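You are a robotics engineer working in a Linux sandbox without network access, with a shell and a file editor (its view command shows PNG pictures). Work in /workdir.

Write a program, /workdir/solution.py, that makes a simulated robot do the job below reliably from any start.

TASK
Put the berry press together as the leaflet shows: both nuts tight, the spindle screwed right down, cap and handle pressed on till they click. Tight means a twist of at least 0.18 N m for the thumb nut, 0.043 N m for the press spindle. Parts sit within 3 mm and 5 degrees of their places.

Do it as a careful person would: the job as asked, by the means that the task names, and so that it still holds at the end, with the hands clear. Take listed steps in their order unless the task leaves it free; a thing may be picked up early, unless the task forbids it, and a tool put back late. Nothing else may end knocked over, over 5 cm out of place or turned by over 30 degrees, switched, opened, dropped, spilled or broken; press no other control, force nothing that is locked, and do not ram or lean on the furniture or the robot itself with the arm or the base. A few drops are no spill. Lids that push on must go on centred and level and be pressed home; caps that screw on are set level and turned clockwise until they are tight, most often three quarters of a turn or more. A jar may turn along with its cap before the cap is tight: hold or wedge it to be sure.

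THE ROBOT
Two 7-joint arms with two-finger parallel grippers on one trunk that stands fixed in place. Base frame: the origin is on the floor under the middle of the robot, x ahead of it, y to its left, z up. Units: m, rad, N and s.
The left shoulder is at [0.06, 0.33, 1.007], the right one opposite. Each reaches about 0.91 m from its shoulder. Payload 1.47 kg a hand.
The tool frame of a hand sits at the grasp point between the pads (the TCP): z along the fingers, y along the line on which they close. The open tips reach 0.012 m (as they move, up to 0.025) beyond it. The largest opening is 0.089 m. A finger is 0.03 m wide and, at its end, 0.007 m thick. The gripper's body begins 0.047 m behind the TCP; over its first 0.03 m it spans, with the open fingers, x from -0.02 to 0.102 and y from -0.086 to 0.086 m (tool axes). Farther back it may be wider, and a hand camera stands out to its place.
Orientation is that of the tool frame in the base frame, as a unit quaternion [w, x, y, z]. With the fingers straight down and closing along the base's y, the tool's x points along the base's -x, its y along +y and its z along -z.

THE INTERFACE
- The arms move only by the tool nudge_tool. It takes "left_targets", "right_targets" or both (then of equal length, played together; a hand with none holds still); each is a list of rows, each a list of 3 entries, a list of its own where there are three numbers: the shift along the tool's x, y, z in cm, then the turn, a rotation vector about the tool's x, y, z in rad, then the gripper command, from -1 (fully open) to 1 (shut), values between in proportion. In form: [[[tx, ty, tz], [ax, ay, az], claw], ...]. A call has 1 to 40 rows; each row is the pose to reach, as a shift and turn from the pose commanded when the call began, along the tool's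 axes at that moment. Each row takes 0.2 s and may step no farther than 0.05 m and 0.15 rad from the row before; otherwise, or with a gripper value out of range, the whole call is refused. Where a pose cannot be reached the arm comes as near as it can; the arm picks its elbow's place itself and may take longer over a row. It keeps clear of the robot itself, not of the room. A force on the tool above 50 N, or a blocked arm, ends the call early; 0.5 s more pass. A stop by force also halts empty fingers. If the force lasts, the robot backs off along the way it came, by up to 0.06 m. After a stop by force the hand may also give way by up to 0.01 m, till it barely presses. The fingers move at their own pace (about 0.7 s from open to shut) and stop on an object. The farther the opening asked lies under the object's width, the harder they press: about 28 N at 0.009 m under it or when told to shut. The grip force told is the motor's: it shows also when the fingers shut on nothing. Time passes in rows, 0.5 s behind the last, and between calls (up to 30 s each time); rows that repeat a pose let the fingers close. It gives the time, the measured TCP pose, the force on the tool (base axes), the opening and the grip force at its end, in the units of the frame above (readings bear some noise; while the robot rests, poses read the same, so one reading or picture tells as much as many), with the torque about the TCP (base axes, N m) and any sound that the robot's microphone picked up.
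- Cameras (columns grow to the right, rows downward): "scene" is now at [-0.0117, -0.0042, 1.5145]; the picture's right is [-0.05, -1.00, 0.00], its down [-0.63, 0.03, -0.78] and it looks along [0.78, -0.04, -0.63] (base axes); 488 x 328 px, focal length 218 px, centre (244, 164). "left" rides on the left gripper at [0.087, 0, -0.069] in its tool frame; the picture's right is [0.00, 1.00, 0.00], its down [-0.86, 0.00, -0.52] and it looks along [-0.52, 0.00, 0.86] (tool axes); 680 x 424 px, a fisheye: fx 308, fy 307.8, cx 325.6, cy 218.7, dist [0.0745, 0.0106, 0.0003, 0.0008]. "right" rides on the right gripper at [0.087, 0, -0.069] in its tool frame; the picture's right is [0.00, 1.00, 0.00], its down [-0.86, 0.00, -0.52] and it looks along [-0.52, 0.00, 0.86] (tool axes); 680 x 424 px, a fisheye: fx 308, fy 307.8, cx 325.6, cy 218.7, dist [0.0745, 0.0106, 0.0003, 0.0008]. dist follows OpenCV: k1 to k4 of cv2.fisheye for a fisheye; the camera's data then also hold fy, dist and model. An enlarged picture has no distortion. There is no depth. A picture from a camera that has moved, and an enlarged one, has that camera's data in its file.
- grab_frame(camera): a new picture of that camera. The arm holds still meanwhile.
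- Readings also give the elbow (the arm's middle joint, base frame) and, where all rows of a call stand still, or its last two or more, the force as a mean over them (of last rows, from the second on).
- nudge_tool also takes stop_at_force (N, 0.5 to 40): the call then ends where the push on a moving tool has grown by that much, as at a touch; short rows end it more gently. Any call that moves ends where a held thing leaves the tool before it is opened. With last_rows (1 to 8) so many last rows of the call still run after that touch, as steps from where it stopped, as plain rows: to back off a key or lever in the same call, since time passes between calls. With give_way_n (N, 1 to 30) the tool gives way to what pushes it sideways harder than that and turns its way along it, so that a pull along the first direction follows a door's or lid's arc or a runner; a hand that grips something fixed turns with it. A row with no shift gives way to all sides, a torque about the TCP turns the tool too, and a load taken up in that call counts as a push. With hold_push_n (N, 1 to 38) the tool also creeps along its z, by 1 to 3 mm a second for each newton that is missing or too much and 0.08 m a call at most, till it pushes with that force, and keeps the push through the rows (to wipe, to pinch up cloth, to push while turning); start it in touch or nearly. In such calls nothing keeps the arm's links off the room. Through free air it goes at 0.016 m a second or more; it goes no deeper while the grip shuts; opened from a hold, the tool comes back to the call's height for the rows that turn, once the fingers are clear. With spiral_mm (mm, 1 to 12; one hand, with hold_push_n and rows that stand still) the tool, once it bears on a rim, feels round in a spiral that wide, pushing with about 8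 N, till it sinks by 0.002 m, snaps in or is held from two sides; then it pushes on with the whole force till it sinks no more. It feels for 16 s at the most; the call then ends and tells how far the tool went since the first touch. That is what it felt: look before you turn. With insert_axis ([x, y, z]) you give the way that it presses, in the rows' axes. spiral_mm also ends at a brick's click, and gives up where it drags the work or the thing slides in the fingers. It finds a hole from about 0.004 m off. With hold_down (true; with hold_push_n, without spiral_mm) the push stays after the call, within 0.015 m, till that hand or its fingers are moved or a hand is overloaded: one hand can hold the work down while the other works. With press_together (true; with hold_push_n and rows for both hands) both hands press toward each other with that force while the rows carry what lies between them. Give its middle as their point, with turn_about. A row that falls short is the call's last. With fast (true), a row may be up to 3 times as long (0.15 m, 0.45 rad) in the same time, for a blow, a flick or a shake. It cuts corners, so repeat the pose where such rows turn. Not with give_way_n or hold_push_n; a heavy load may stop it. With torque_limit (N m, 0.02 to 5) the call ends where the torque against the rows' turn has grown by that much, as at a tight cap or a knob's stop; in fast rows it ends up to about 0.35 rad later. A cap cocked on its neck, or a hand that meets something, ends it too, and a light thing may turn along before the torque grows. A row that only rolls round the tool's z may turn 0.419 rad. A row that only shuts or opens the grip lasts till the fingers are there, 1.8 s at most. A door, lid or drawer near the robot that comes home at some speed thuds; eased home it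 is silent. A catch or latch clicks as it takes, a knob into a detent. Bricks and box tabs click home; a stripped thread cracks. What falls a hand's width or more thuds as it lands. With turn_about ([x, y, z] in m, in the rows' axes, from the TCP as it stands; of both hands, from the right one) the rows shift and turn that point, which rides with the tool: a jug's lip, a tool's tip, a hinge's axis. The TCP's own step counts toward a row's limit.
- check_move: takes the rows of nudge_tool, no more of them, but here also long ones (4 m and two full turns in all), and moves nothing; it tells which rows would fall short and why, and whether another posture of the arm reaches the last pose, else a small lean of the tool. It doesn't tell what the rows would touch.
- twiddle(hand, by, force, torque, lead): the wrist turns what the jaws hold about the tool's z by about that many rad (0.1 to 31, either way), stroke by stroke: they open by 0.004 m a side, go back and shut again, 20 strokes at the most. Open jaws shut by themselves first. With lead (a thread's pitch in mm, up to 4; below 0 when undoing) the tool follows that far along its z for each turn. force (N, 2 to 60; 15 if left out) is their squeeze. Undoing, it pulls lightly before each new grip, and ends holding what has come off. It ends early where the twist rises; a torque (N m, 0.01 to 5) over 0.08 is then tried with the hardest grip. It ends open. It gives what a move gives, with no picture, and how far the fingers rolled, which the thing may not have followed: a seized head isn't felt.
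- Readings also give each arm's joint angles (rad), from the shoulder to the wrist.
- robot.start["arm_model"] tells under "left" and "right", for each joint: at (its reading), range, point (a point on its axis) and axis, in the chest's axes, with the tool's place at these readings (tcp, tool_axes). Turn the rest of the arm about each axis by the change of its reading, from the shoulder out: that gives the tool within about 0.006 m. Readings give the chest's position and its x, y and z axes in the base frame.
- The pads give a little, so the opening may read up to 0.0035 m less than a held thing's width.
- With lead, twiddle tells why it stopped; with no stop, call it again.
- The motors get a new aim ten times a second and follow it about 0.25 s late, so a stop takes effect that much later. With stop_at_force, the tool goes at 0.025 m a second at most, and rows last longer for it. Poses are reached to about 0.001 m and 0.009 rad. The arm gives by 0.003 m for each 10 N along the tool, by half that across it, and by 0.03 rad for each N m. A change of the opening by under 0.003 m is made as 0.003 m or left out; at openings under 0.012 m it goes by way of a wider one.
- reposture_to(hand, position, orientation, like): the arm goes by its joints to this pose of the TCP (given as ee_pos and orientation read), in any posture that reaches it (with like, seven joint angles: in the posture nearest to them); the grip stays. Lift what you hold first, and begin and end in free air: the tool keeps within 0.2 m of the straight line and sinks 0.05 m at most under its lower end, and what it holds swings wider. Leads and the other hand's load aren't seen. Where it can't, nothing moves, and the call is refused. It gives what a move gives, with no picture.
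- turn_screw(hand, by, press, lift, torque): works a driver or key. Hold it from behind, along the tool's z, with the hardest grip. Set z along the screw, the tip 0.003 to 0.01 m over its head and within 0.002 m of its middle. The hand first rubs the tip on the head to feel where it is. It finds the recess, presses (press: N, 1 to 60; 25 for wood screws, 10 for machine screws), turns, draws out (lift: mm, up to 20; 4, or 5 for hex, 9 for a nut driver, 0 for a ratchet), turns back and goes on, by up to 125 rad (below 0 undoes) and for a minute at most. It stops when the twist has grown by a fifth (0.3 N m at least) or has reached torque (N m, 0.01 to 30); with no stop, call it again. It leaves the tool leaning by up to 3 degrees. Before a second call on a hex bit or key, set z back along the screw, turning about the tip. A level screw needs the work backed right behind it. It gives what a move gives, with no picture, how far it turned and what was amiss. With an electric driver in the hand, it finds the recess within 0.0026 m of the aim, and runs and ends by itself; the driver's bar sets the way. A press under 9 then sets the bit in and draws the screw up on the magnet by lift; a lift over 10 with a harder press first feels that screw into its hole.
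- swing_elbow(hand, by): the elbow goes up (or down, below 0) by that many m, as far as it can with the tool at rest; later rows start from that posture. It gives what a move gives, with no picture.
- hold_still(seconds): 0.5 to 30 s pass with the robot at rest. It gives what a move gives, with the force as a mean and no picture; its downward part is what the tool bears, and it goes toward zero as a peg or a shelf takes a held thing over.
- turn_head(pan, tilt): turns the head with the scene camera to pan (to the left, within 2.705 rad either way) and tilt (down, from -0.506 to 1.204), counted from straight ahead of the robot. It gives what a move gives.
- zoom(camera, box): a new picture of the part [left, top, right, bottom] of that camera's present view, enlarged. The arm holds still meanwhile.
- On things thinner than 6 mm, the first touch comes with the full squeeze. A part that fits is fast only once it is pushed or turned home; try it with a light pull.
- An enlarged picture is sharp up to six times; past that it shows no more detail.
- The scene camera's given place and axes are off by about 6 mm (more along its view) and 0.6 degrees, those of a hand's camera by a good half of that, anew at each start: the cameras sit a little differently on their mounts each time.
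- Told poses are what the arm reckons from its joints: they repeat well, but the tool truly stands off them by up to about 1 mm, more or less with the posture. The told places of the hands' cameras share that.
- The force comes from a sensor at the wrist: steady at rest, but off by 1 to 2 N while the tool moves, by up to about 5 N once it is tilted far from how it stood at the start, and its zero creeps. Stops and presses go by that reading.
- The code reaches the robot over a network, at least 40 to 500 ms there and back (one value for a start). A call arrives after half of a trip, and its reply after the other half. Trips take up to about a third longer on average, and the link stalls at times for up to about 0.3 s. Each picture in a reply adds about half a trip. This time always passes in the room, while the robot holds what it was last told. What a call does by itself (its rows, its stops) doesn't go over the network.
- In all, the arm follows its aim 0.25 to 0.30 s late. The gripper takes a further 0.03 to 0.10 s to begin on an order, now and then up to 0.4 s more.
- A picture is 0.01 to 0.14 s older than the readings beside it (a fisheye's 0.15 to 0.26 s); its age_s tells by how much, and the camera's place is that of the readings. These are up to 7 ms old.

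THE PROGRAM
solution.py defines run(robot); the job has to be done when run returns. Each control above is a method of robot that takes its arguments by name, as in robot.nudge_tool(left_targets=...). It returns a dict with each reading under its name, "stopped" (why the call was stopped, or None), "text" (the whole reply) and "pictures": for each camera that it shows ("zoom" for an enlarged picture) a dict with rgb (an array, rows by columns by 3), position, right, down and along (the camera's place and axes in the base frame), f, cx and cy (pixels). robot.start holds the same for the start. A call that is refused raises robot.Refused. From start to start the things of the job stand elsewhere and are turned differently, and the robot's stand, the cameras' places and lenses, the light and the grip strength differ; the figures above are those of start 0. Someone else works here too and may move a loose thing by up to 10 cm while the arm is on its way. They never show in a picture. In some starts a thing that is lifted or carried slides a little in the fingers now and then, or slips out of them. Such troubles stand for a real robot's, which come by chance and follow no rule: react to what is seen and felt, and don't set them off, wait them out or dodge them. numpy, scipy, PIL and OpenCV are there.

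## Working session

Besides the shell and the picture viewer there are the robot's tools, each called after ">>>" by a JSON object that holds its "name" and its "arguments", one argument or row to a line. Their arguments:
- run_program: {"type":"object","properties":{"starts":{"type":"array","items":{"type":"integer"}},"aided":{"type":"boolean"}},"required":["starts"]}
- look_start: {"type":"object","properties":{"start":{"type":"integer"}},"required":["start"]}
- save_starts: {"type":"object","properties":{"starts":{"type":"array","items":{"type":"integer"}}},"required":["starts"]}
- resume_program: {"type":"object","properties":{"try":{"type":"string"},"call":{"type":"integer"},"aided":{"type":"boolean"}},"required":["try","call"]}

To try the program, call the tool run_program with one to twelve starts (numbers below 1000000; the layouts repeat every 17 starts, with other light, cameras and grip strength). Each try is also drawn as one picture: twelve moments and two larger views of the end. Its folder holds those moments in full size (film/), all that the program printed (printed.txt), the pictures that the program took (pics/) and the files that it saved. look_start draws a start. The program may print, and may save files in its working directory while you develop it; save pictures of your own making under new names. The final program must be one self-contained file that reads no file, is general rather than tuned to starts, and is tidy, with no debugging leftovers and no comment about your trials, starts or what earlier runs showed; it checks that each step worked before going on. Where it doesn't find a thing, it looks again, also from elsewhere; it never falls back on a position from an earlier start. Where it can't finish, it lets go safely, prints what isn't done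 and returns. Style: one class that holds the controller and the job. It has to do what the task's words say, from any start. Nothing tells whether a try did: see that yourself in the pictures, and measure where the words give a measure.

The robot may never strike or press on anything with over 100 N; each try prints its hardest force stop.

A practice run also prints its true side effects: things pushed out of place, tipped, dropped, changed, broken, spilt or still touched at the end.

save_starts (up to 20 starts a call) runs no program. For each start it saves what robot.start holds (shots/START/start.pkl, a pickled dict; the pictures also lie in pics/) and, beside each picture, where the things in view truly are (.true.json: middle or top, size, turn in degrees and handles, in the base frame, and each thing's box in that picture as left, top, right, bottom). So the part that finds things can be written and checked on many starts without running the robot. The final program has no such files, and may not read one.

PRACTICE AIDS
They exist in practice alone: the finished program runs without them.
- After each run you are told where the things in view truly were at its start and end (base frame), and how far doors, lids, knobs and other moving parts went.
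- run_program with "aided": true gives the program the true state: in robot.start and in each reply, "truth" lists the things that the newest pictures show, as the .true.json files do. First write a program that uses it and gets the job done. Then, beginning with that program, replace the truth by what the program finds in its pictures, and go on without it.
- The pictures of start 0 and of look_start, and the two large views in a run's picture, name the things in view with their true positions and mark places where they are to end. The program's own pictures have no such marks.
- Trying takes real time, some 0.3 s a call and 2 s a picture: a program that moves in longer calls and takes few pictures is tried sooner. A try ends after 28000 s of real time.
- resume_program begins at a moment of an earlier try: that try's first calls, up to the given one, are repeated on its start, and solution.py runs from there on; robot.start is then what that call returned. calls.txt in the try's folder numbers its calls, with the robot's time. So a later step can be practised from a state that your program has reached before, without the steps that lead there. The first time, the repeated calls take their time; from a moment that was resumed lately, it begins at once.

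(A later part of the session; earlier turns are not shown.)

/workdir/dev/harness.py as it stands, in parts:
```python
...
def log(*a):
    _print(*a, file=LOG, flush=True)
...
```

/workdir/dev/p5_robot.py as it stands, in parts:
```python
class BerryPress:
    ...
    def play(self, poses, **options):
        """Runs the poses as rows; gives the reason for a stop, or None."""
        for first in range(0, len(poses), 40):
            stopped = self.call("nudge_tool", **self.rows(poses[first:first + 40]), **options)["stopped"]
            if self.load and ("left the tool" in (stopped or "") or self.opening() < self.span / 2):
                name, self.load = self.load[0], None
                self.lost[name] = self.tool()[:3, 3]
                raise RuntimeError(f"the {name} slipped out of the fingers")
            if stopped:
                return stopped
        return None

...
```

View /workdir/runs/020_start38/film.png

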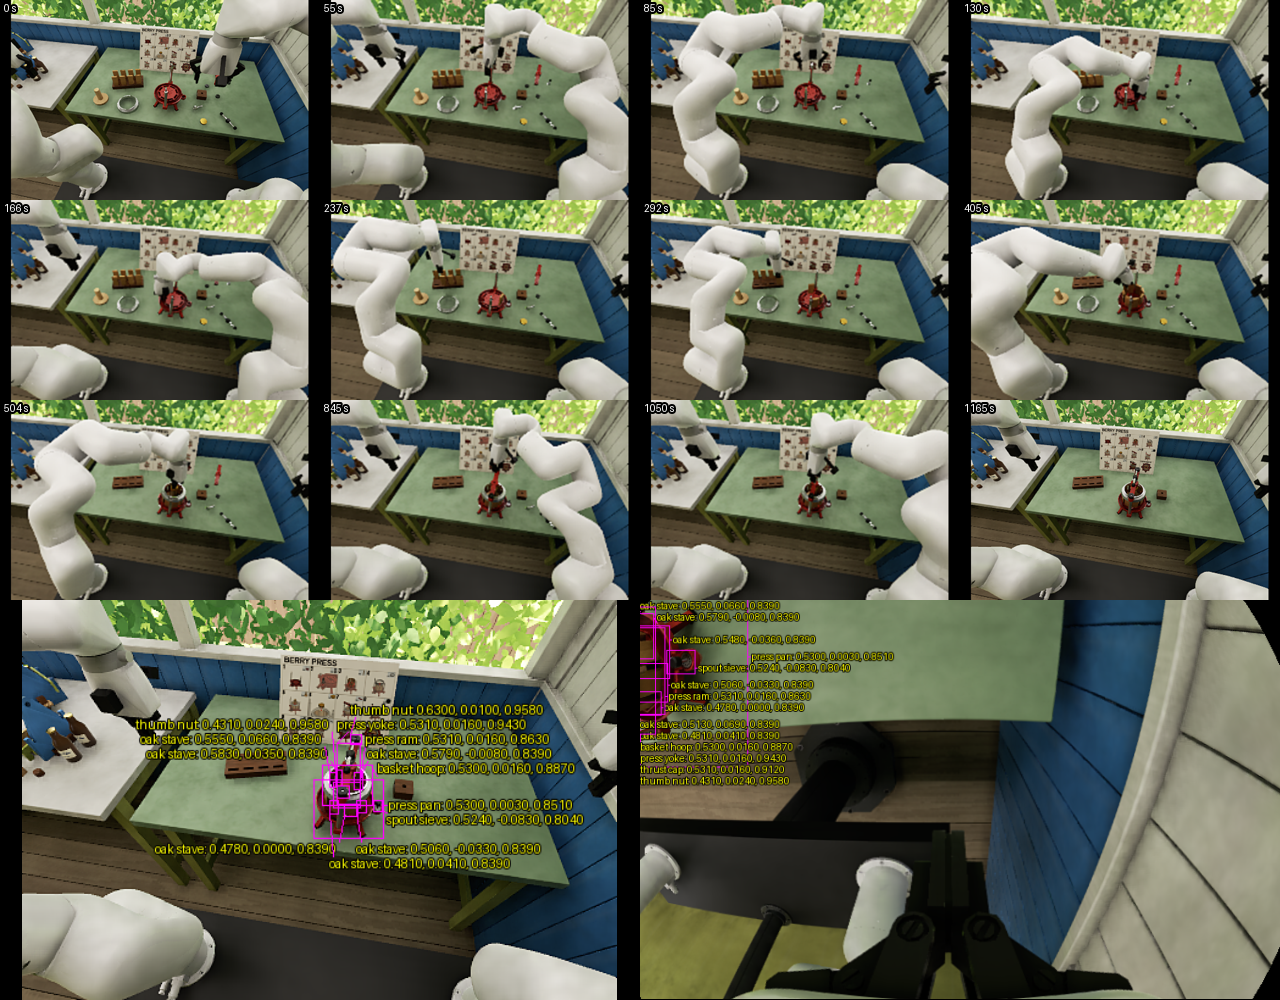

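```bash
cd /workdir; awk '/===== screw the spindle/,0' runs/020_start38/log.txt | grep -v "^> \|check every\|check t" | sed 's/ M \[[^]]*\]//; s/ q [-0-9. ]*//; s/nudge_tool //' | awk '/twiddle/{p=1} p||/OFF|load|locate /' | cut -c1-200 | head -120; tail -5 runs/020_start38/printed.txt | cut -c1-600; ls runs/020_start38
```

```text
    locate spindle 0.46
< locate cpu 0.3 True spindle [575.4 -251.8 745.0 yaw 126.6 tilt 83.0] d [0.27 -1.42 -0.08 | -1.11 -0.81 -0.74]
    load 0 [-0.04 -0.27 -0.13 | 0.46 0.05 -0.34] 0.73
    load 0.05 [-0.05 -0.27 -0.13 | 0.44 0.12 -0.33] 0.72
    load 0.12 [0.29 -0.24 -0.42 | 0.43 0.13 -0.32] 0.72
< check_load cpu 0.1  
    locate block 0.88
< locate cpu 0.1 True block [644.9 -170.0 739.6 yaw 90.0 tilt 0.0] d [-0.45 0.93 -1.49 | -0.06 0.07 0.20]
OFF spindle True [0.15 -0.40 0.04 | 0.27 0.01 -0.04]
    locate spindle 0.69
< locate cpu 0.1 True spindle [648.4 -170.5 745.1 yaw -165.2 tilt 0.4] d [3.25 -0.89 -0.05 | -0.14 -0.28 -0.00]
    load 0 [0.24 -0.09 0.15 | -0.43 0.10 -0.00] 0.69
    load 0.05 [0.19 -0.08 0.21 | -0.56 3.49 0.02] 0.66
    load 0.12 [-1.86 -0.08 2.05 | -0.55 3.40 0.01] 0.76
< check_load cpu 0.1  
    locate yoke 0.80
< locate cpu 0.1 True yoke [531.1 16.0 929.4 yaw -3.9 tilt 0.2] d [1.52 -1.45 0.78 | 0.24 0.11 0.33]
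OFF spindle False [-0.63 -0.51 -10.28 | 0.14 -0.19 0.24]
  #384 t=1050 twiddle right n=0 {'by': 25, 'lead': 4, 'force': 15, 'torque': 0.08} pos [530.3, 15.9, 1004.0] F [-0.1, -0.3, 0.0] op 38.8
     extra {'fingers rolled': 18.5, 'strokes': 7}
  #385 t=1097 twiddle right n=0 {'by': 25, 'lead': 4, 'force': 15, 'torque': 0.08} pos [530.2, 17.1, 997.9] F [0.0, -0.3, -0.3] op 38.8STOP the twist at the wrist rose to the torque asked for
     extra {'fingers rolled': 8.535, 'strokes': 5}
  #386 t=1099 right n=4  pos [530.4, 16.7, 1048.5] F [0.0, -0.3, -0.2] op 38.8
  #387 picture 91 right f=1697
CONFIRM spindle [-0.86 -1.08 -0.59 | 0.03 0.01 -1.31] 0.54
  #388 t=1103 right n=14  pos [531.2, 16.0, 1032.7] F [-0.1, -0.2, -0.1] op 0.0
  #389 t=1104 right n=3  pos [531.0, 16.3, 1022.5] F [-0.1, -0.3, -0.2] op 0.0
  #390 t=1106 right n=11 {'stop_at_force': 3} pos [530.5, 16.1, 1015.4] F [-0.3, -0.5, 0.4] op 0.0STOP row 6 (right hand): asked
RISE spindle 2.1 the twist at the wrist rose to the torque asked for
  #391 t=1108 right n=4  pos [530.7, 16.0, 1035.1] F [-0.1, -0.3, -0.3] op 0.0
CHECKPOINT 391 screw the spindle on t=1108 cpu 36
===== press the handle on
  #393 t=1112 right n=18  pos [474.4, -323.9, 825.8] F [-0.1, -0.3, -0.1] op 32.8
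  #394 picture 92 right f=750
    locate handle 0.58
< locate cpu 0.3 True handle [474.0 -324.3 740.1 yaw 37.3 tilt 0.0] d [0.66 -0.95 0.64 | 0.03 -0.09 -0.24]
  #395 t=1114 right n=3  pos [474.1, -323.9, 796.7] F [-0.2, -0.3, -0.1] op 32.8
  #396 t=1116 right n=7 {'stop_at_force': 5} pos [474.0, -324.4, 767.0] F [-0.1, -0.2, -0.1] op 32.8
  #397 t=1118 right n=2  pos [474.1, -324.3, 767.2] F [-0.2, -0.2, -0.1] op 23.6
< take cpu 0.5  held [-0.11 -0.00 27.11 | -180.00 -0.00 -0.00]
  #398 t=1120 right n=9 {'stop_at_force': 18} pos [473.9, -324.8, 806.5] F [-0.1, -0.4, -0.7] op 23.6
  #399 t=1125 right n=18  pos [529.8, 15.2, 1035.9] F [-0.1, -0.5, -0.5] op 23.6
  #400 picture 93 right f=479
    load 0 [-0.06 -0.03 -0.50 | 0.16 0.26 -0.11] 0.48
    load 0.05 [0.08 -0.04 -0.49 | 0.19 0.98 -0.11] 0.51
    load 0.12 [1.96 -0.04 -2.47 | 0.04 0.67 -0.21] 0.53
    load 0.16 [0.77 0.26 -0.10 | -0.11 -17.93 0.34] 0.28
    load 0.16 [1.40 -0.07 -2.11 | 0.05 -1.46 -0.21] 0.62
    load 0.16 [-0.16 0.03 -0.01 | -0.08 8.25 -0.34] 0.29
    load 0.16 [0.88 0.08 -1.15 | -0.07 21.60 -0.08] 0.18
    load 0.16 [-0.29 0.33 5.10 | -0.06 -17.89 0.35] 0.26
    load 0.16 [-0.09 -0.01 4.87 | -0.02 -4.11 -0.28] 0.31
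    load 0.16 [1.30 0.02 0.02 | -0.08 0.17 -0.28] 0.43
    load 0.16 [1.37 0.28 5.23 | -0.11 10.92 -0.53] 0.24
    load 0.16 [1.63 -0.20 5.05 | 0.05 24.25 0.03] 0.20
< check_load cpu 0.4  
  #401 picture 94 right f=452
    locate yoke 0.85
< locate cpu 0.1 True yoke [531.3 16.3 930.0 yaw -4.1 tilt 0.2] d [0.14 0.33 0.61 | -0.02 -0.01 -0.23]
  #402 t=1128 right n=4  pos [531.1, 16.5, 1023.4] F [0.0, -0.3, -0.6] op 23.6
  #403 t=1130 right n=12 {'stop_at_force': 4} pos [531.1, 16.6, 1014.4] F [-0.4, -0.7, -0.6] op 23.6STOP row 7 (right hand): asked
OFF handle True [-0.01 0.45 4.25 | -0.15 -0.04 -0.10]
  #404 t=1132 right n=9 {'stop_at_force': 8} pos [530.9, 16.3, 1009.3] F [-0.3, -0.2, 0.5] op 23.6STOP row 8 (right hand): asked
OFF handle True [-0.20 0.07 -0.85 | -0.26 -0.04 -0.10]
< lower_into cpu 0.8  yoke [531.3 16.3 930.0 yaw -4.1 tilt 0.2] d [0.14 0.33 0.61 | -0.02 -0.01 -0.23]
  #405 t=1134 right n=2  pos [530.9, 16.3, 1009.3] F [0.0, -0.2, -0.2] op 34.4
  #406 t=1135 right n=4  pos [531.0, 16.0, 1059.0] F [-0.1, -0.4, -0.4] op 34.4
< let_go cpu 0.0  handle [530.9 16.2 982.2 yaw -4.2 tilt 0.3] d 
  #407 picture 95 right f=717
CONFIRM handle [1.27 -0.01 1.39 | -0.04 -0.53 0.08] 0.68
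  #408 t=1138 right n=7  pos [531.1, 16.1, 1046.0] F [-0.1, -0.2, -0.1] op 0.0
  #409 t=1139 right n=3  pos [531.1, 16.3, 1034.2] F [0.0, -0.4, -0.1] op 0.0
  #410 t=1141 right n=11 {'stop_at_force': 3} pos [531.0, 16.5, 1025.7] F [0.0, -0.3, 0.4] op 0.0STOP row 7 (right hand): asked
TOP handle 262.5
  #411 t=1142 right n=2  pos [531.0, 16.5, 1025.7] F [-0.4, -0.5, 2.9] op 0.0
  #412 t=1144 right n=2  pos [531.2, 16.7, 1025.6] F [-1.4, -1.2, 6.9] op 0.0
  #413 t=1145 right n=2  pos [531.0, 16.6, 1025.6] F [-0.5, -0.4, 8.6] op 0.0
  #414 t=1146 right n=2  pos [531.0, 16.7, 1025.6] F [-1.2, -1.0, 12.4] op 0.0
  #415 t=1147 right n=2  pos [530.8, 16.7, 1025.6] F [0.0, -0.5, 14.7] op 0.0
  #416 t=1148 right n=2  pos [530.7, 16.8, 1025.5] F [-0.4, -1.1, 18.8] op 0.0
  #417 t=1149 right n=2  pos [530.6, 16.7, 1025.5] F [-0.6, -0.4, 21.3] op 0.0
  #418 t=1150 right n=2  pos [530.7, 16.6, 1024.7] F [-1.6, -1.2, 23.7] op 0.0
  #419 t=1152 right n=2  pos [530.3, 16.3, 1024.3] F [-0.6, -1.1, 26.2] op 0.0
     extra {'heard': 'snap'}
  #420 t=1155 right n=12  pos [531.6, 16.8, 1045.9] F [-0.1, -0.4, -0.2] op 0.0
  #421 t=1156 right n=2  pos [531.5, 16.0, 1045.3] F [-0.2, -0.4, -0.2] op 0.0
  #422 t=1157 right n=3  pos [530.9, 15.7, 1034.1] F [-0.2, -0.6, -0.1] op 0.0
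  #423 t=1160 right n=11 {'stop_at_force': 3} pos [530.9, 16.1, 1024.5] F [-0.4, -0.7, 0.7] op 0.0STOP row 8 (right hand): asked
TOP handle 261.3 ['snap']
  #424 t=1161 right n=4  pos [531.0, 16.1, 1044.7] F [-0.1, -0.5, -0.2] op 0.0
CHECKPOINT 424 press the handle on t=1161 cpu 37
PRINT ALL DONE
  #425 t=1165 right n=14  pos [418.8, -461.9, 1094.3] F [-0.2, -0.4, -0.2] op 0.0
PRINT t 1165 calls 425 cpu 37
Trouble: the nut 2 has been moved
ALL DONE
t 1165 calls 425 cpu 37
calls.txt
cp_115.pkl
cp_130.pkl
cp_145.pkl
cp_160.pkl
cp_175.pkl
cp_190.pkl
cp_205.pkl
cp_220.pkl
cp_235.pkl
cp_251.pkl
cp_280.pkl
cp_309.pkl
cp_330.pkl
cp_34.pkl
cp_357.pkl
cp_391.pkl
cp_424.pkl
cp_83.pkl
cp_98.pkl
film
film.png
log.txt
pics
printed.txt
solution.py
views.pkl
```

```bash
cd /workdir; python3 tools/lv.py runs/020_start38 3 0.62 89 90 91 93 94 95; for r in 35 38 48 63; do echo == $r; grep -h "^CONFIRM" runs/020_start$r/log.txt | awk '{printf "%s%s(%s %s %s)%s ", $2,($3~/^[0-9]$/?"":""), $(NF-7),$(NF-6),$(NF-5),$NF}' | tr -d '['; echo; grep -h "^RISE\|^TOP" runs/020_start$r/log.txt | cut -c1-34 | tr '\n' ';'; echo; grep -h "^OFF" runs/020_start$r/log.txt | awk '{printf "%s(%s %s %s) ", $2, $(NF-6),$(NF-5),$(NF-4)}' | tr -d '['; echo; grep -h "^    locate" runs/020_start$r/log.txt | awk '$NF<0.66{printf "%s %s, ", $2,$NF}'; echo; done
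```

```text
== 35
sieve(-0.39 -0.12 -0.55)0.80 stave(-0.49 0.81 0.01)0.91 stave(-0.32 -0.62 0.12)0.89 stave(0.08 0.95 -0.61)0.87 stave(-0.51 0.26 -0.02)0.91 stave(-0.04 0.90 0.18)0.91 stave(-0.11 -0.97 0.09)0.91 stave(-0.19 -0.44 0.37)0.93 stave(-0.00 0.34 0.12)0.93 hoop(0.85 -0.82 -0.26)0.92 ram(0.87 1.01 -0.43)0.86 cap(-0.29 -0.32 -0.41)0.94 yoke(-0.47 -0.15 1.16)0.79 nut(-0.76 0.33 0.85)0.68 nut(1.08 -0.08 1.52)0.70 spindle(-0.98 0.37 -1.70)0.59 handle(0.99 -0.43 0.26)0.67 
TOP cap 179.2;TOP cap 178.2 ['snap'];RISE nut 1 1.2 the twist at the wr;RISE nut 2 1.9 the twist at the wr;RISE spindle 1.6 the twist at the ;TOP handle 262.1;TOP handle 260.8 ['snap'];
sieve(0.41 0.09 -0.41) stave(0.11 0.31 1.36) stave(-0.40 0.55 -0.82) stave(-0.59 0.19 0.98) stave(-0.28 0.89 3.48) stave(0.18 -0.11 4.84) stave(-0.25 -0.01 4.84) stave(0.37 0.49 4.15) stave(0.28 0.45 4.14) stave(-1.56 0.22 3.55) stave(-0.43 0.71 3.74) stave(-0.36 0.59 3.64) stave(0.01 2.48 2.53) stave(-0.34 0.04 0.07) stave(0.22 0.64 21.75) stave(-0.63 0.34 21.65) stave(-0.78 0.88 20.86) stave(-1.09 0.42 20.96) stave(-2.23 -1.71 19.46) stave(0.08 0.10 19.78) stave(0.00 -0.02 19.69) stave(-1.79 2.17 19.08) stave(-0.52 0.41 19.68) stave(-0.57 0.39 19.78) stave(-0.23 -5.04 2.80) stave(-0.22 -0.74 -1.62) hoop(-0.39 -0.27 -0.72) ram(0.96 0.79 -0.89) cap(-0.23 0.01 -0.68) yoke(-0.15 -0.16 1.35) nut(-0.67 -0.08 -2.75) nut(0.83 0.26 -2.25) spindle(0.74 0.45 -3.51) spindle(1.02 -0.88 25.81) spindle(0.75 -1.12 25.64) spindle(0.61 -0.40 28.72) spindle(0.61 -0.40 28.62) spindle(4.84 3.81 14.54) spindle(0.52 -0.17 -2.53) spindle(0.55 -0.03 -2.94) spindle(0.47 0.05 -10.06) handle(0.34 -0.14 -1.01) 
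ram 0.08, ram 0.58, ram 0.59, ram 0.25, ram 0.37, ram 0.46, spindle 0.56, spindle 0.20, spindle 0.56, spindle 0.57, spindle 0.12, spindle 0.56, block 0.60, block 0.32, block 0.24, block 0.30, block 0.35, block 0.31, block 0.33, block 0.46, block 0.21, spindle 0.60, spindle 0.52, block 0.45, spindle 0.61, handle 0.62, 
== 38
sieve(0.14 0.23 -0.33)0.78 stave(0.13 0.14 0.16)0.89 stave(1.16 0.35 0.38)0.85 stave(0.18 0.24 0.43)0.93 stave(-0.33 -0.26 -0.38)0.91 stave(0.53 0.34 0.36)0.93 stave(0.17 0.80 -0.03)0.92 stave(-0.52 0.34 0.05)0.93 stave(-0.20 -0.51 -1.23)0.90 hoop(-0.20 0.63 -0.67)0.90 ram(0.98 -0.15 0.21)0.80 cap(0.66 -0.51 0.02)0.92 yoke(0.25 -0.11 1.19)0.77 nut(0.08 0.21 -0.01)0.36 nut(-0.21 -0.86 1.86)0.67 spindle(-0.86 -1.08 -0.59)0.54 handle(1.27 -0.01 1.39)0.68 
TOP cap 179.9;TOP cap 178.7 ['snap'];RISE nut 1 1.2 the twist at the wr;RISE nut 2 2.2 the twist at the wr;RISE spindle 2.1 the twist at the ;TOP handle 262.5;TOP handle 261.3 ['snap'];
sieve(0.37 -0.20 -0.38) stave(0.35 0.16 18.20) stave(-0.27 -0.10 0.61) stave(-0.16 0.23 0.21) stave(-0.23 0.25 0.12) stave(0.12 -0.17 -0.38) stave(0.28 -0.01 -0.02) stave(0.05 -0.46 -0.50) stave(-0.79 -0.53 -0.12) stave(-0.24 0.01 -0.79) hoop(-0.51 0.10 -0.99) ram(-0.08 -0.49 -0.01) cap(0.63 -0.60 -0.67) yoke(0.05 0.09 1.21) nut(0.55 0.24 -1.80) nut(0.68 -0.33 -1.11) spindle(0.15 -0.40 0.04) spindle(-0.63 -0.51 -10.28) handle(-0.01 0.45 4.25) handle(-0.20 0.07 -0.85) 
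spindle 0.57, nut 0.31, spindle 0.46, handle 0.58, 
== 48
sieve(-0.38 0.28 0.15)0.90 stave(-0.27 -0.59 -1.38)0.91 stave(-2.43 -1.25 -0.90)0.92 stave(0.03 1.11 -1.05)0.91 stave(-0.03 -0.59 0.13)0.88 stave(0.19 -0.52 0.40)0.93 stave(-0.36 -0.64 0.60)0.93 stave(0.19 -0.35 -1.00)0.91 stave(-0.23 -0.36 -0.96)0.88 hoop(0.40 0.51 -0.97)0.92 ram(-0.07 0.06 -0.40)0.74 cap(0.20 -0.01 -0.25)0.94 yoke(0.08 -0.36 1.29)0.81 nut(-0.43 0.01 1.28)0.50 nut(-0.21 -0.09 2.63)0.64 
TOP cap 179.7;TOP cap 178.4 ['snap'];RISE nut 1 1.7 the twist at the wr;RISE nut 2 2.1 the twist at the wr;
sieve(-0.61 -0.34 10.13) sieve(-0.03 0.08 -0.37) stave(-0.21 -0.50 -0.77) stave(0.28 -0.00 -1.03) stave(-0.21 0.58 -0.71) stave(-0.14 -0.00 -0.64) stave(0.37 0.00 0.23) stave(0.67 0.43 -1.07) stave(0.58 0.79 1.86) stave(0.25 1.23 -1.02) stave(0.58 -0.41 -2.32) stave(0.27 -0.20 -1.30) hoop(-0.15 0.32 -1.02) ram(0.24 0.32 -0.01) cap(0.44 -0.22 -0.27) yoke(0.72 -0.36 1.58) nut(-0.62 -0.04 -1.57) nut(-0.22 0.26 1.47) 
sieve 0.16, nut 0.34, spindle 0.23, spindle 0.58, spindle 0.63, spindle 0.62, spindle 0.59, spindle 0.61, spindle 0.65, spindle 0.62, spindle 0.62, spindle 0.57, spindle 0.58, spindle 0.57, spindle 0.62, spindle 0.61, spindle 0.58, spindle 0.63, spindle 0.63, spindle 0.59, spindle 0.60, spindle 0.60, spindle 0.59, 
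== 63



sieve 0.52, sieve 0.63, sieve 0.61, sieve 0.59, sieve 0.58, sieve 0.58, sieve 0.58, sieve 0.61, sieve 0.60, sieve 0.60, sieve 0.59, sieve 0.63, sieve 0.61, sieve 0.60, sieve 0.60, sieve 0.61, sieve 0.58, sieve 0.59, sieve 0.59, 
```

View /workdir/v/a.png

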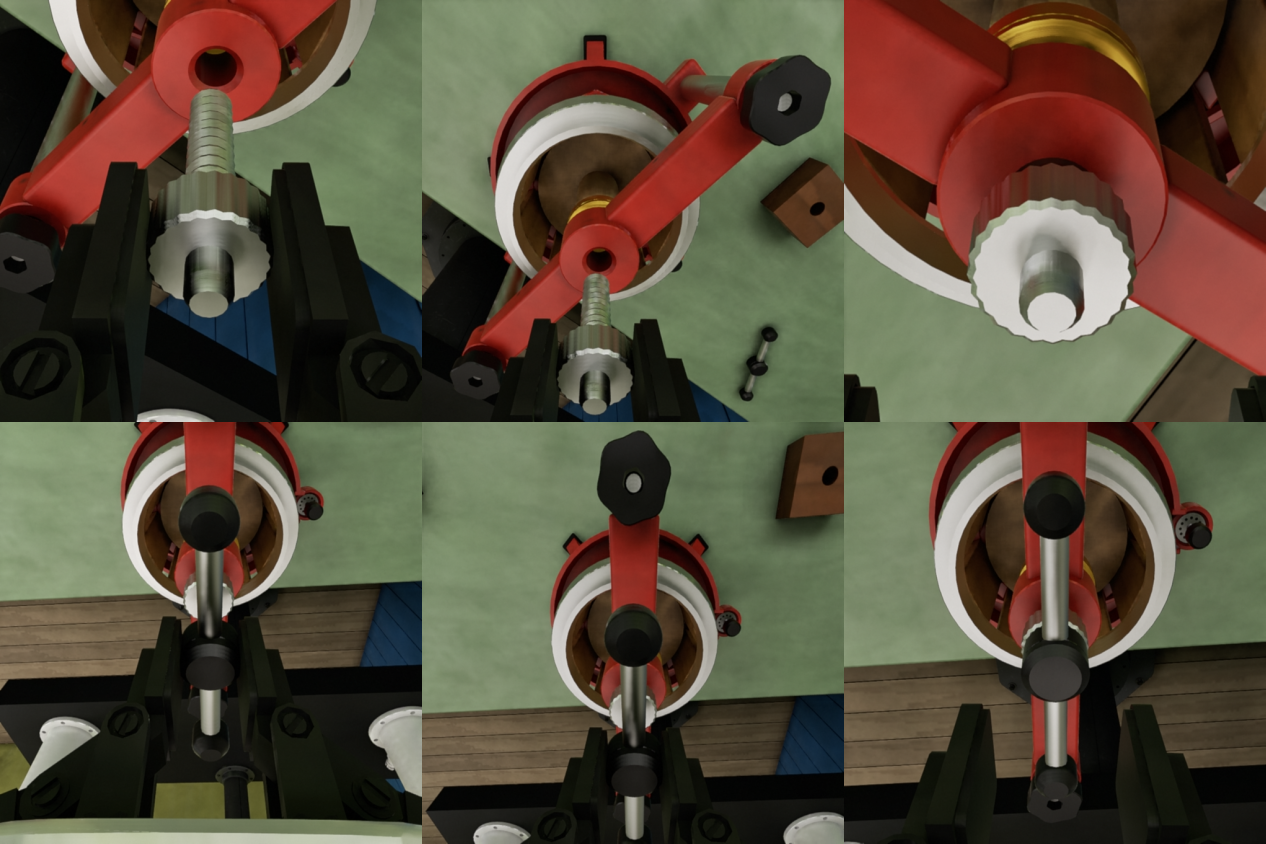

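```bash
cd /workdir; cat > tools/sl.sh <<'EOF'
#!/bin/bash
# short log: sl.sh RUN FROM_PATTERN NLINES [all]
awk -v p="$2" '$0~p{f=1} f' /workdir/runs/$1/log.txt | grep -v "^> \| check \|^< check_load\|^< lower_into\|^< recover" | sed 's/ M \[[^]]*\]//; s/ q [-0-9. ]*/ /; s/nudge_tool //; s/cpu [0-9.]* //; s/stop_at_force/sf/' | ( [ -n "$4" ] && cat || grep -v "^  #[0-9]* t=[0-9]* [lr][a-z]* n=[0-9]*  pos" ) | cut -c1-190 | head -$3
EOF
chmod +x tools/sl.sh; tools/sl.sh 020_start63 "===== put the sieve" 62
```

```text
===== put the sieve in
  #49 picture 14 right f=1699
    locate sieve 0.77
< locate True sieve [494.2 -380.4 740.0 yaw 0.2 tilt 0.2] d [2.39 -3.02 -0.37 | -0.16 0.16 0.27]
  #51 t=116 right n=7 {'sf': 5} pos [494.8, -381.0, 792.4] F [0.1, -0.1, -0.1] op 24.9 
< take  held [-0.49 -0.00 52.36 | -180.00 -0.00 -0.00]
  #53 t=119 right n=9 {'sf': 18} pos [494.5, -380.7, 832.5] F [-0.2, 0.3, -0.2] op 15.6 
     extra {'heard': 'thud'}
PRINT Trouble: the sieve slipped out of the fingers
  #56 t=127 right n=11 {'sf': 12} pos [489.4, -86.6, 978.2] F [0.0, 0.1, -0.1] op 4.0 
  #58 picture 15 right f=386
  #59 picture 16 right f=1035
    spot sieve ['0.55', '0.02'] [461.1 -158.5 751.0 yaw 172.9 tilt 96.5]
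< look_for  sieve [461.1 -158.5 751.0 yaw 172.9 tilt 96.5] d 
< take  
< take  
  #62 picture 17 right f=1658
    locate sieve 0.66
< locate True sieve [462.1 -158.6 750.9 yaw 173.2 tilt 96.4] d [1.02 -0.07 -0.13 | 0.01 0.10 0.30]
  #64 t=138 right n=6 {'sf': 5} pos [430.8, -155.3, 766.7] F [-0.2, 0.2, 0.0] op 24.9 
< take  held [32.52 -0.00 13.70 | 0.00 -80.00 -0.00]
  #66 t=142 right n=9 {'sf': 18} pos [430.4, -154.4, 806.6] F [-0.1, 0.0, 0.0] op 16.1 
  #68 picture 18 right f=972
    load 0 [-0.68 -0.27 0.03 | 0.05 0.12 0.22] 0.63
    load 0.05 [-0.66 -0.27 0.02 | 0.05 0.11 0.22] 0.63
    load 0.12 [-1.14 -0.25 0.49 | 0.05 -0.09 0.19] 0.63
  #70 t=147 right n=11 {'sf': 3} pos [472.1, -165.7, 766.5] F [-0.2, 0.0, -0.2] op 16.1 STOP row 8 (right hand): asked
< let_go  sieve [499.6 -150.0 750.9 yaw -149.9 tilt 96.6] d 
< stage  sieve [499.6 -150.0 751.9 yaw -150.0 tilt 96.5] d [38.45 8.55 0.85 | -0.00 0.02 37.05]
< take  
< take  
  #75 picture 19 right f=1646
    locate sieve 0.52
< locate True sieve [503.5 -157.8 751.5 yaw -154.7 tilt 96.5] d [3.94 -7.84 -0.33 | -0.02 0.04 -4.72]
  #77 t=155 right n=6 {'sf': 5} pos [474.3, -171.1, 766.5] F [-0.1, -0.4, 0.0] op 24.4 
< take  held [32.93 -0.00 13.15 | 0.00 -80.00 -0.00]
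  #79 t=158 right n=9 {'sf': 18} pos [474.2, -171.9, 806.7] F [0.0, -0.1, -0.2] op 16.1 
  #81 picture 20 right f=966
    load 0 [-0.55 -0.19 0.33 | 0.14 0.20 0.77] 0.55
    load 0.05 [-0.51 -0.19 0.31 | 0.15 0.26 0.79] 0.55
    load 0.12 [-1.30 -0.17 1.13 | 0.14 -0.04 0.75] 0.61
  #83 t=163 right n=12 {'sf': 3} pos [472.0, -166.2, 766.7] F [0.0, 0.0, 0.0] op 16.1 STOP row 8 (right hand): asked
< let_go  sieve [499.7 -150.1 751.5 yaw -149.7 tilt 96.4] d 
< stage  sieve [499.7 -150.1 751.9 yaw -150.0 tilt 96.5] d [0.15 -0.17 0.00 | 0.00 0.00 0.00]
< take  
< take  
  #88 picture 21 right f=1653
    locate sieve 0.63
< locate True sieve [499.2 -148.9 751.4 yaw -150.1 tilt 96.5] d [-0.54 1.19 -0.44 | -0.01 0.02 -0.07]
  #90 t=171 right n=7 {'sf': 5} pos [471.4, -164.5, 766.1] F [-0.1, 0.1, 0.1] op 24.4 
< take  held [32.81 -0.00 12.67 | 0.00 -80.00 -0.00]
  #92 t=175 right n=9 {'sf': 18} pos [470.7, -164.6, 806.4] F [0.0, -0.2, -0.3] op 15.6 
  #94 picture 22 right f=965
    load 0 [-0.51 -0.12 0.30 | 0.19 0.05 1.04] 0.57
    load 0.05 [-0.50 -0.10 0.29 | 0.18 0.03 0.99] 0.57
    load 0.12 [-1.32 -0.06 1.18 | 0.17 -0.24 0.95] 0.63
  #96 t=180 right n=12 {'sf': 3} pos [472.7, -165.9, 766.0] F [-0.2, -0.2, 0.2] op 15.6 STOP row 8 (right hand): asked
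< let_go  sieve [500.4 -150.0 751.3 yaw -149.8 tilt 96.5] d 
< stage  sieve [500.4 -150.0 751.9 yaw -150.0 tilt 96.5] d [0.73 0.12 0.00 | 0.00 0.00 0.00]
< take  
< take  
  #101 picture 23 right f=1660
```

```bash
cd /workdir; tools/sl.sh 020_start48 "===== screw the spindle" 400 | grep -v "^    load\|picture\|sf'\|^    locate" | head -40
```

```text
===== screw the spindle on
< take  
    spot stand block 0.82 [693.0 -169.0 737.7 yaw 89.0 tilt 0.2]
    spot spindle ['0.53', '0.00', '0.02'] [649.0 -102.7 744.7 yaw -109.6 tilt 81.6]
< look_for  block [693.0 -169.0 737.7 yaw 89.0 tilt 0.2] d [-3.10 0.52 -3.71 | 0.09 0.01 -0.49]; spindle [649.0 -102.7 744.7 yaw -109.6 tilt 81.6] d [4.38 -13.66 -0.48 | -0.02 0.01 -1.06]
< locate False block [693.0 -169.0 737.7 yaw 89.0 tilt 0.2] d [-3.10 0.52 -3.71 | 0.09 0.01 -0.49]; spindle [649.0 -102.7 744.7 yaw -109.6 tilt 81.6] d [4.38 -13.66 -0.48 | -0.02 0.01 -1.06]
< take FAILED RuntimeError('the spindle has been moved')
< stage FAILED RuntimeError('the spindle has been moved')
PRINT Trouble: the spindle has been moved
< take  
< locate True spindle [647.9 -103.1 744.6 yaw -108.7 tilt 81.4] d [-1.16 -0.34 -0.05 | -0.22 0.10 0.94]
< take  held [63.98 -0.00 29.06 | -0.00 -100.00 -0.00]
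< let_go  spindle [575.7 -125.2 744.3 yaw -150.1 tilt 81.6] d 
< stage  spindle [575.7 -125.2 745.3 yaw -150.0 tilt 81.6] d [-73.32 -22.45 0.68 | -0.03 0.03 -40.35]
< take  
< locate True spindle [575.8 -125.1 745.2 yaw -149.8 tilt 83.3] d [0.11 0.09 -0.17 | 0.83 -1.43 0.18]
< take  held [55.03 -0.00 28.08 | -0.00 -100.00 -0.00]
< let_go  spindle [575.3 -124.9 743.6 yaw -150.2 tilt 81.5] d 
< stage  spindle [575.3 -124.9 745.3 yaw -150.0 tilt 81.6] d [-0.42 0.28 0.00 | 0.00 0.00 0.00]
< take  
< locate True spindle [575.2 -124.3 745.1 yaw -149.6 tilt 83.2] d [-0.11 0.63 -0.20 | 0.83 -1.41 0.36]
< take  held [54.45 -0.00 27.47 | -0.00 -100.00 -0.00]
< let_go  spindle [575.8 -125.0 743.7 yaw -149.9 tilt 81.5] d 
< stage  spindle [575.8 -125.0 745.3 yaw -150.0 tilt 81.6] d [0.54 -0.10 0.00 | 0.00 0.00 0.00]
< take  
< locate True spindle [577.7 -123.4 745.1 yaw -149.2 tilt 82.9] d [1.86 1.56 -0.20 | 0.67 -1.11 0.80]
< take  held [54.49 -0.00 27.54 | -0.00 -100.00 -0.00]
< let_go  spindle [576.0 -124.3 744.5 yaw -150.2 tilt 81.6] d 
< stage  spindle [576.0 -124.3 745.3 yaw -150.0 tilt 81.6] d [0.15 0.76 0.00 | 0.00 0.00 0.00]
PRINT Trouble: no grip on the spindle suits its place
< take  
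< locate True spindle [576.1 -123.7 745.1 yaw -149.6 tilt 82.9] d [0.12 0.54 -0.22 | 0.64 -1.09 0.43]
< take  held [53.57 -0.00 27.79 | -0.00 -100.00 -0.00]
< let_go  spindle [575.6 -125.0 744.1 yaw -149.9 tilt 81.6] d 
< stage  spindle [575.6 -125.0 745.3 yaw -150.0 tilt 81.6] d [-0.41 -0.80 0.00 | 0.00 0.00 0.00]
< take  
< locate True spindle [576.6 -125.2 745.1 yaw -150.1 tilt 83.1] d [0.98 -0.14 -0.21 | 0.72 -1.26 -0.11]
< take  held [54.14 -0.00 27.10 | -0.00 -100.00 -0.00]
< let_go  spindle [575.7 -124.6 744.3 yaw -149.8 tilt 81.5] d 
< stage  spindle [575.7 -124.6 745.3 yaw -150.0 tilt 81.6] d [0.13 0.49 0.00 | 0.00 0.00 0.00]
```

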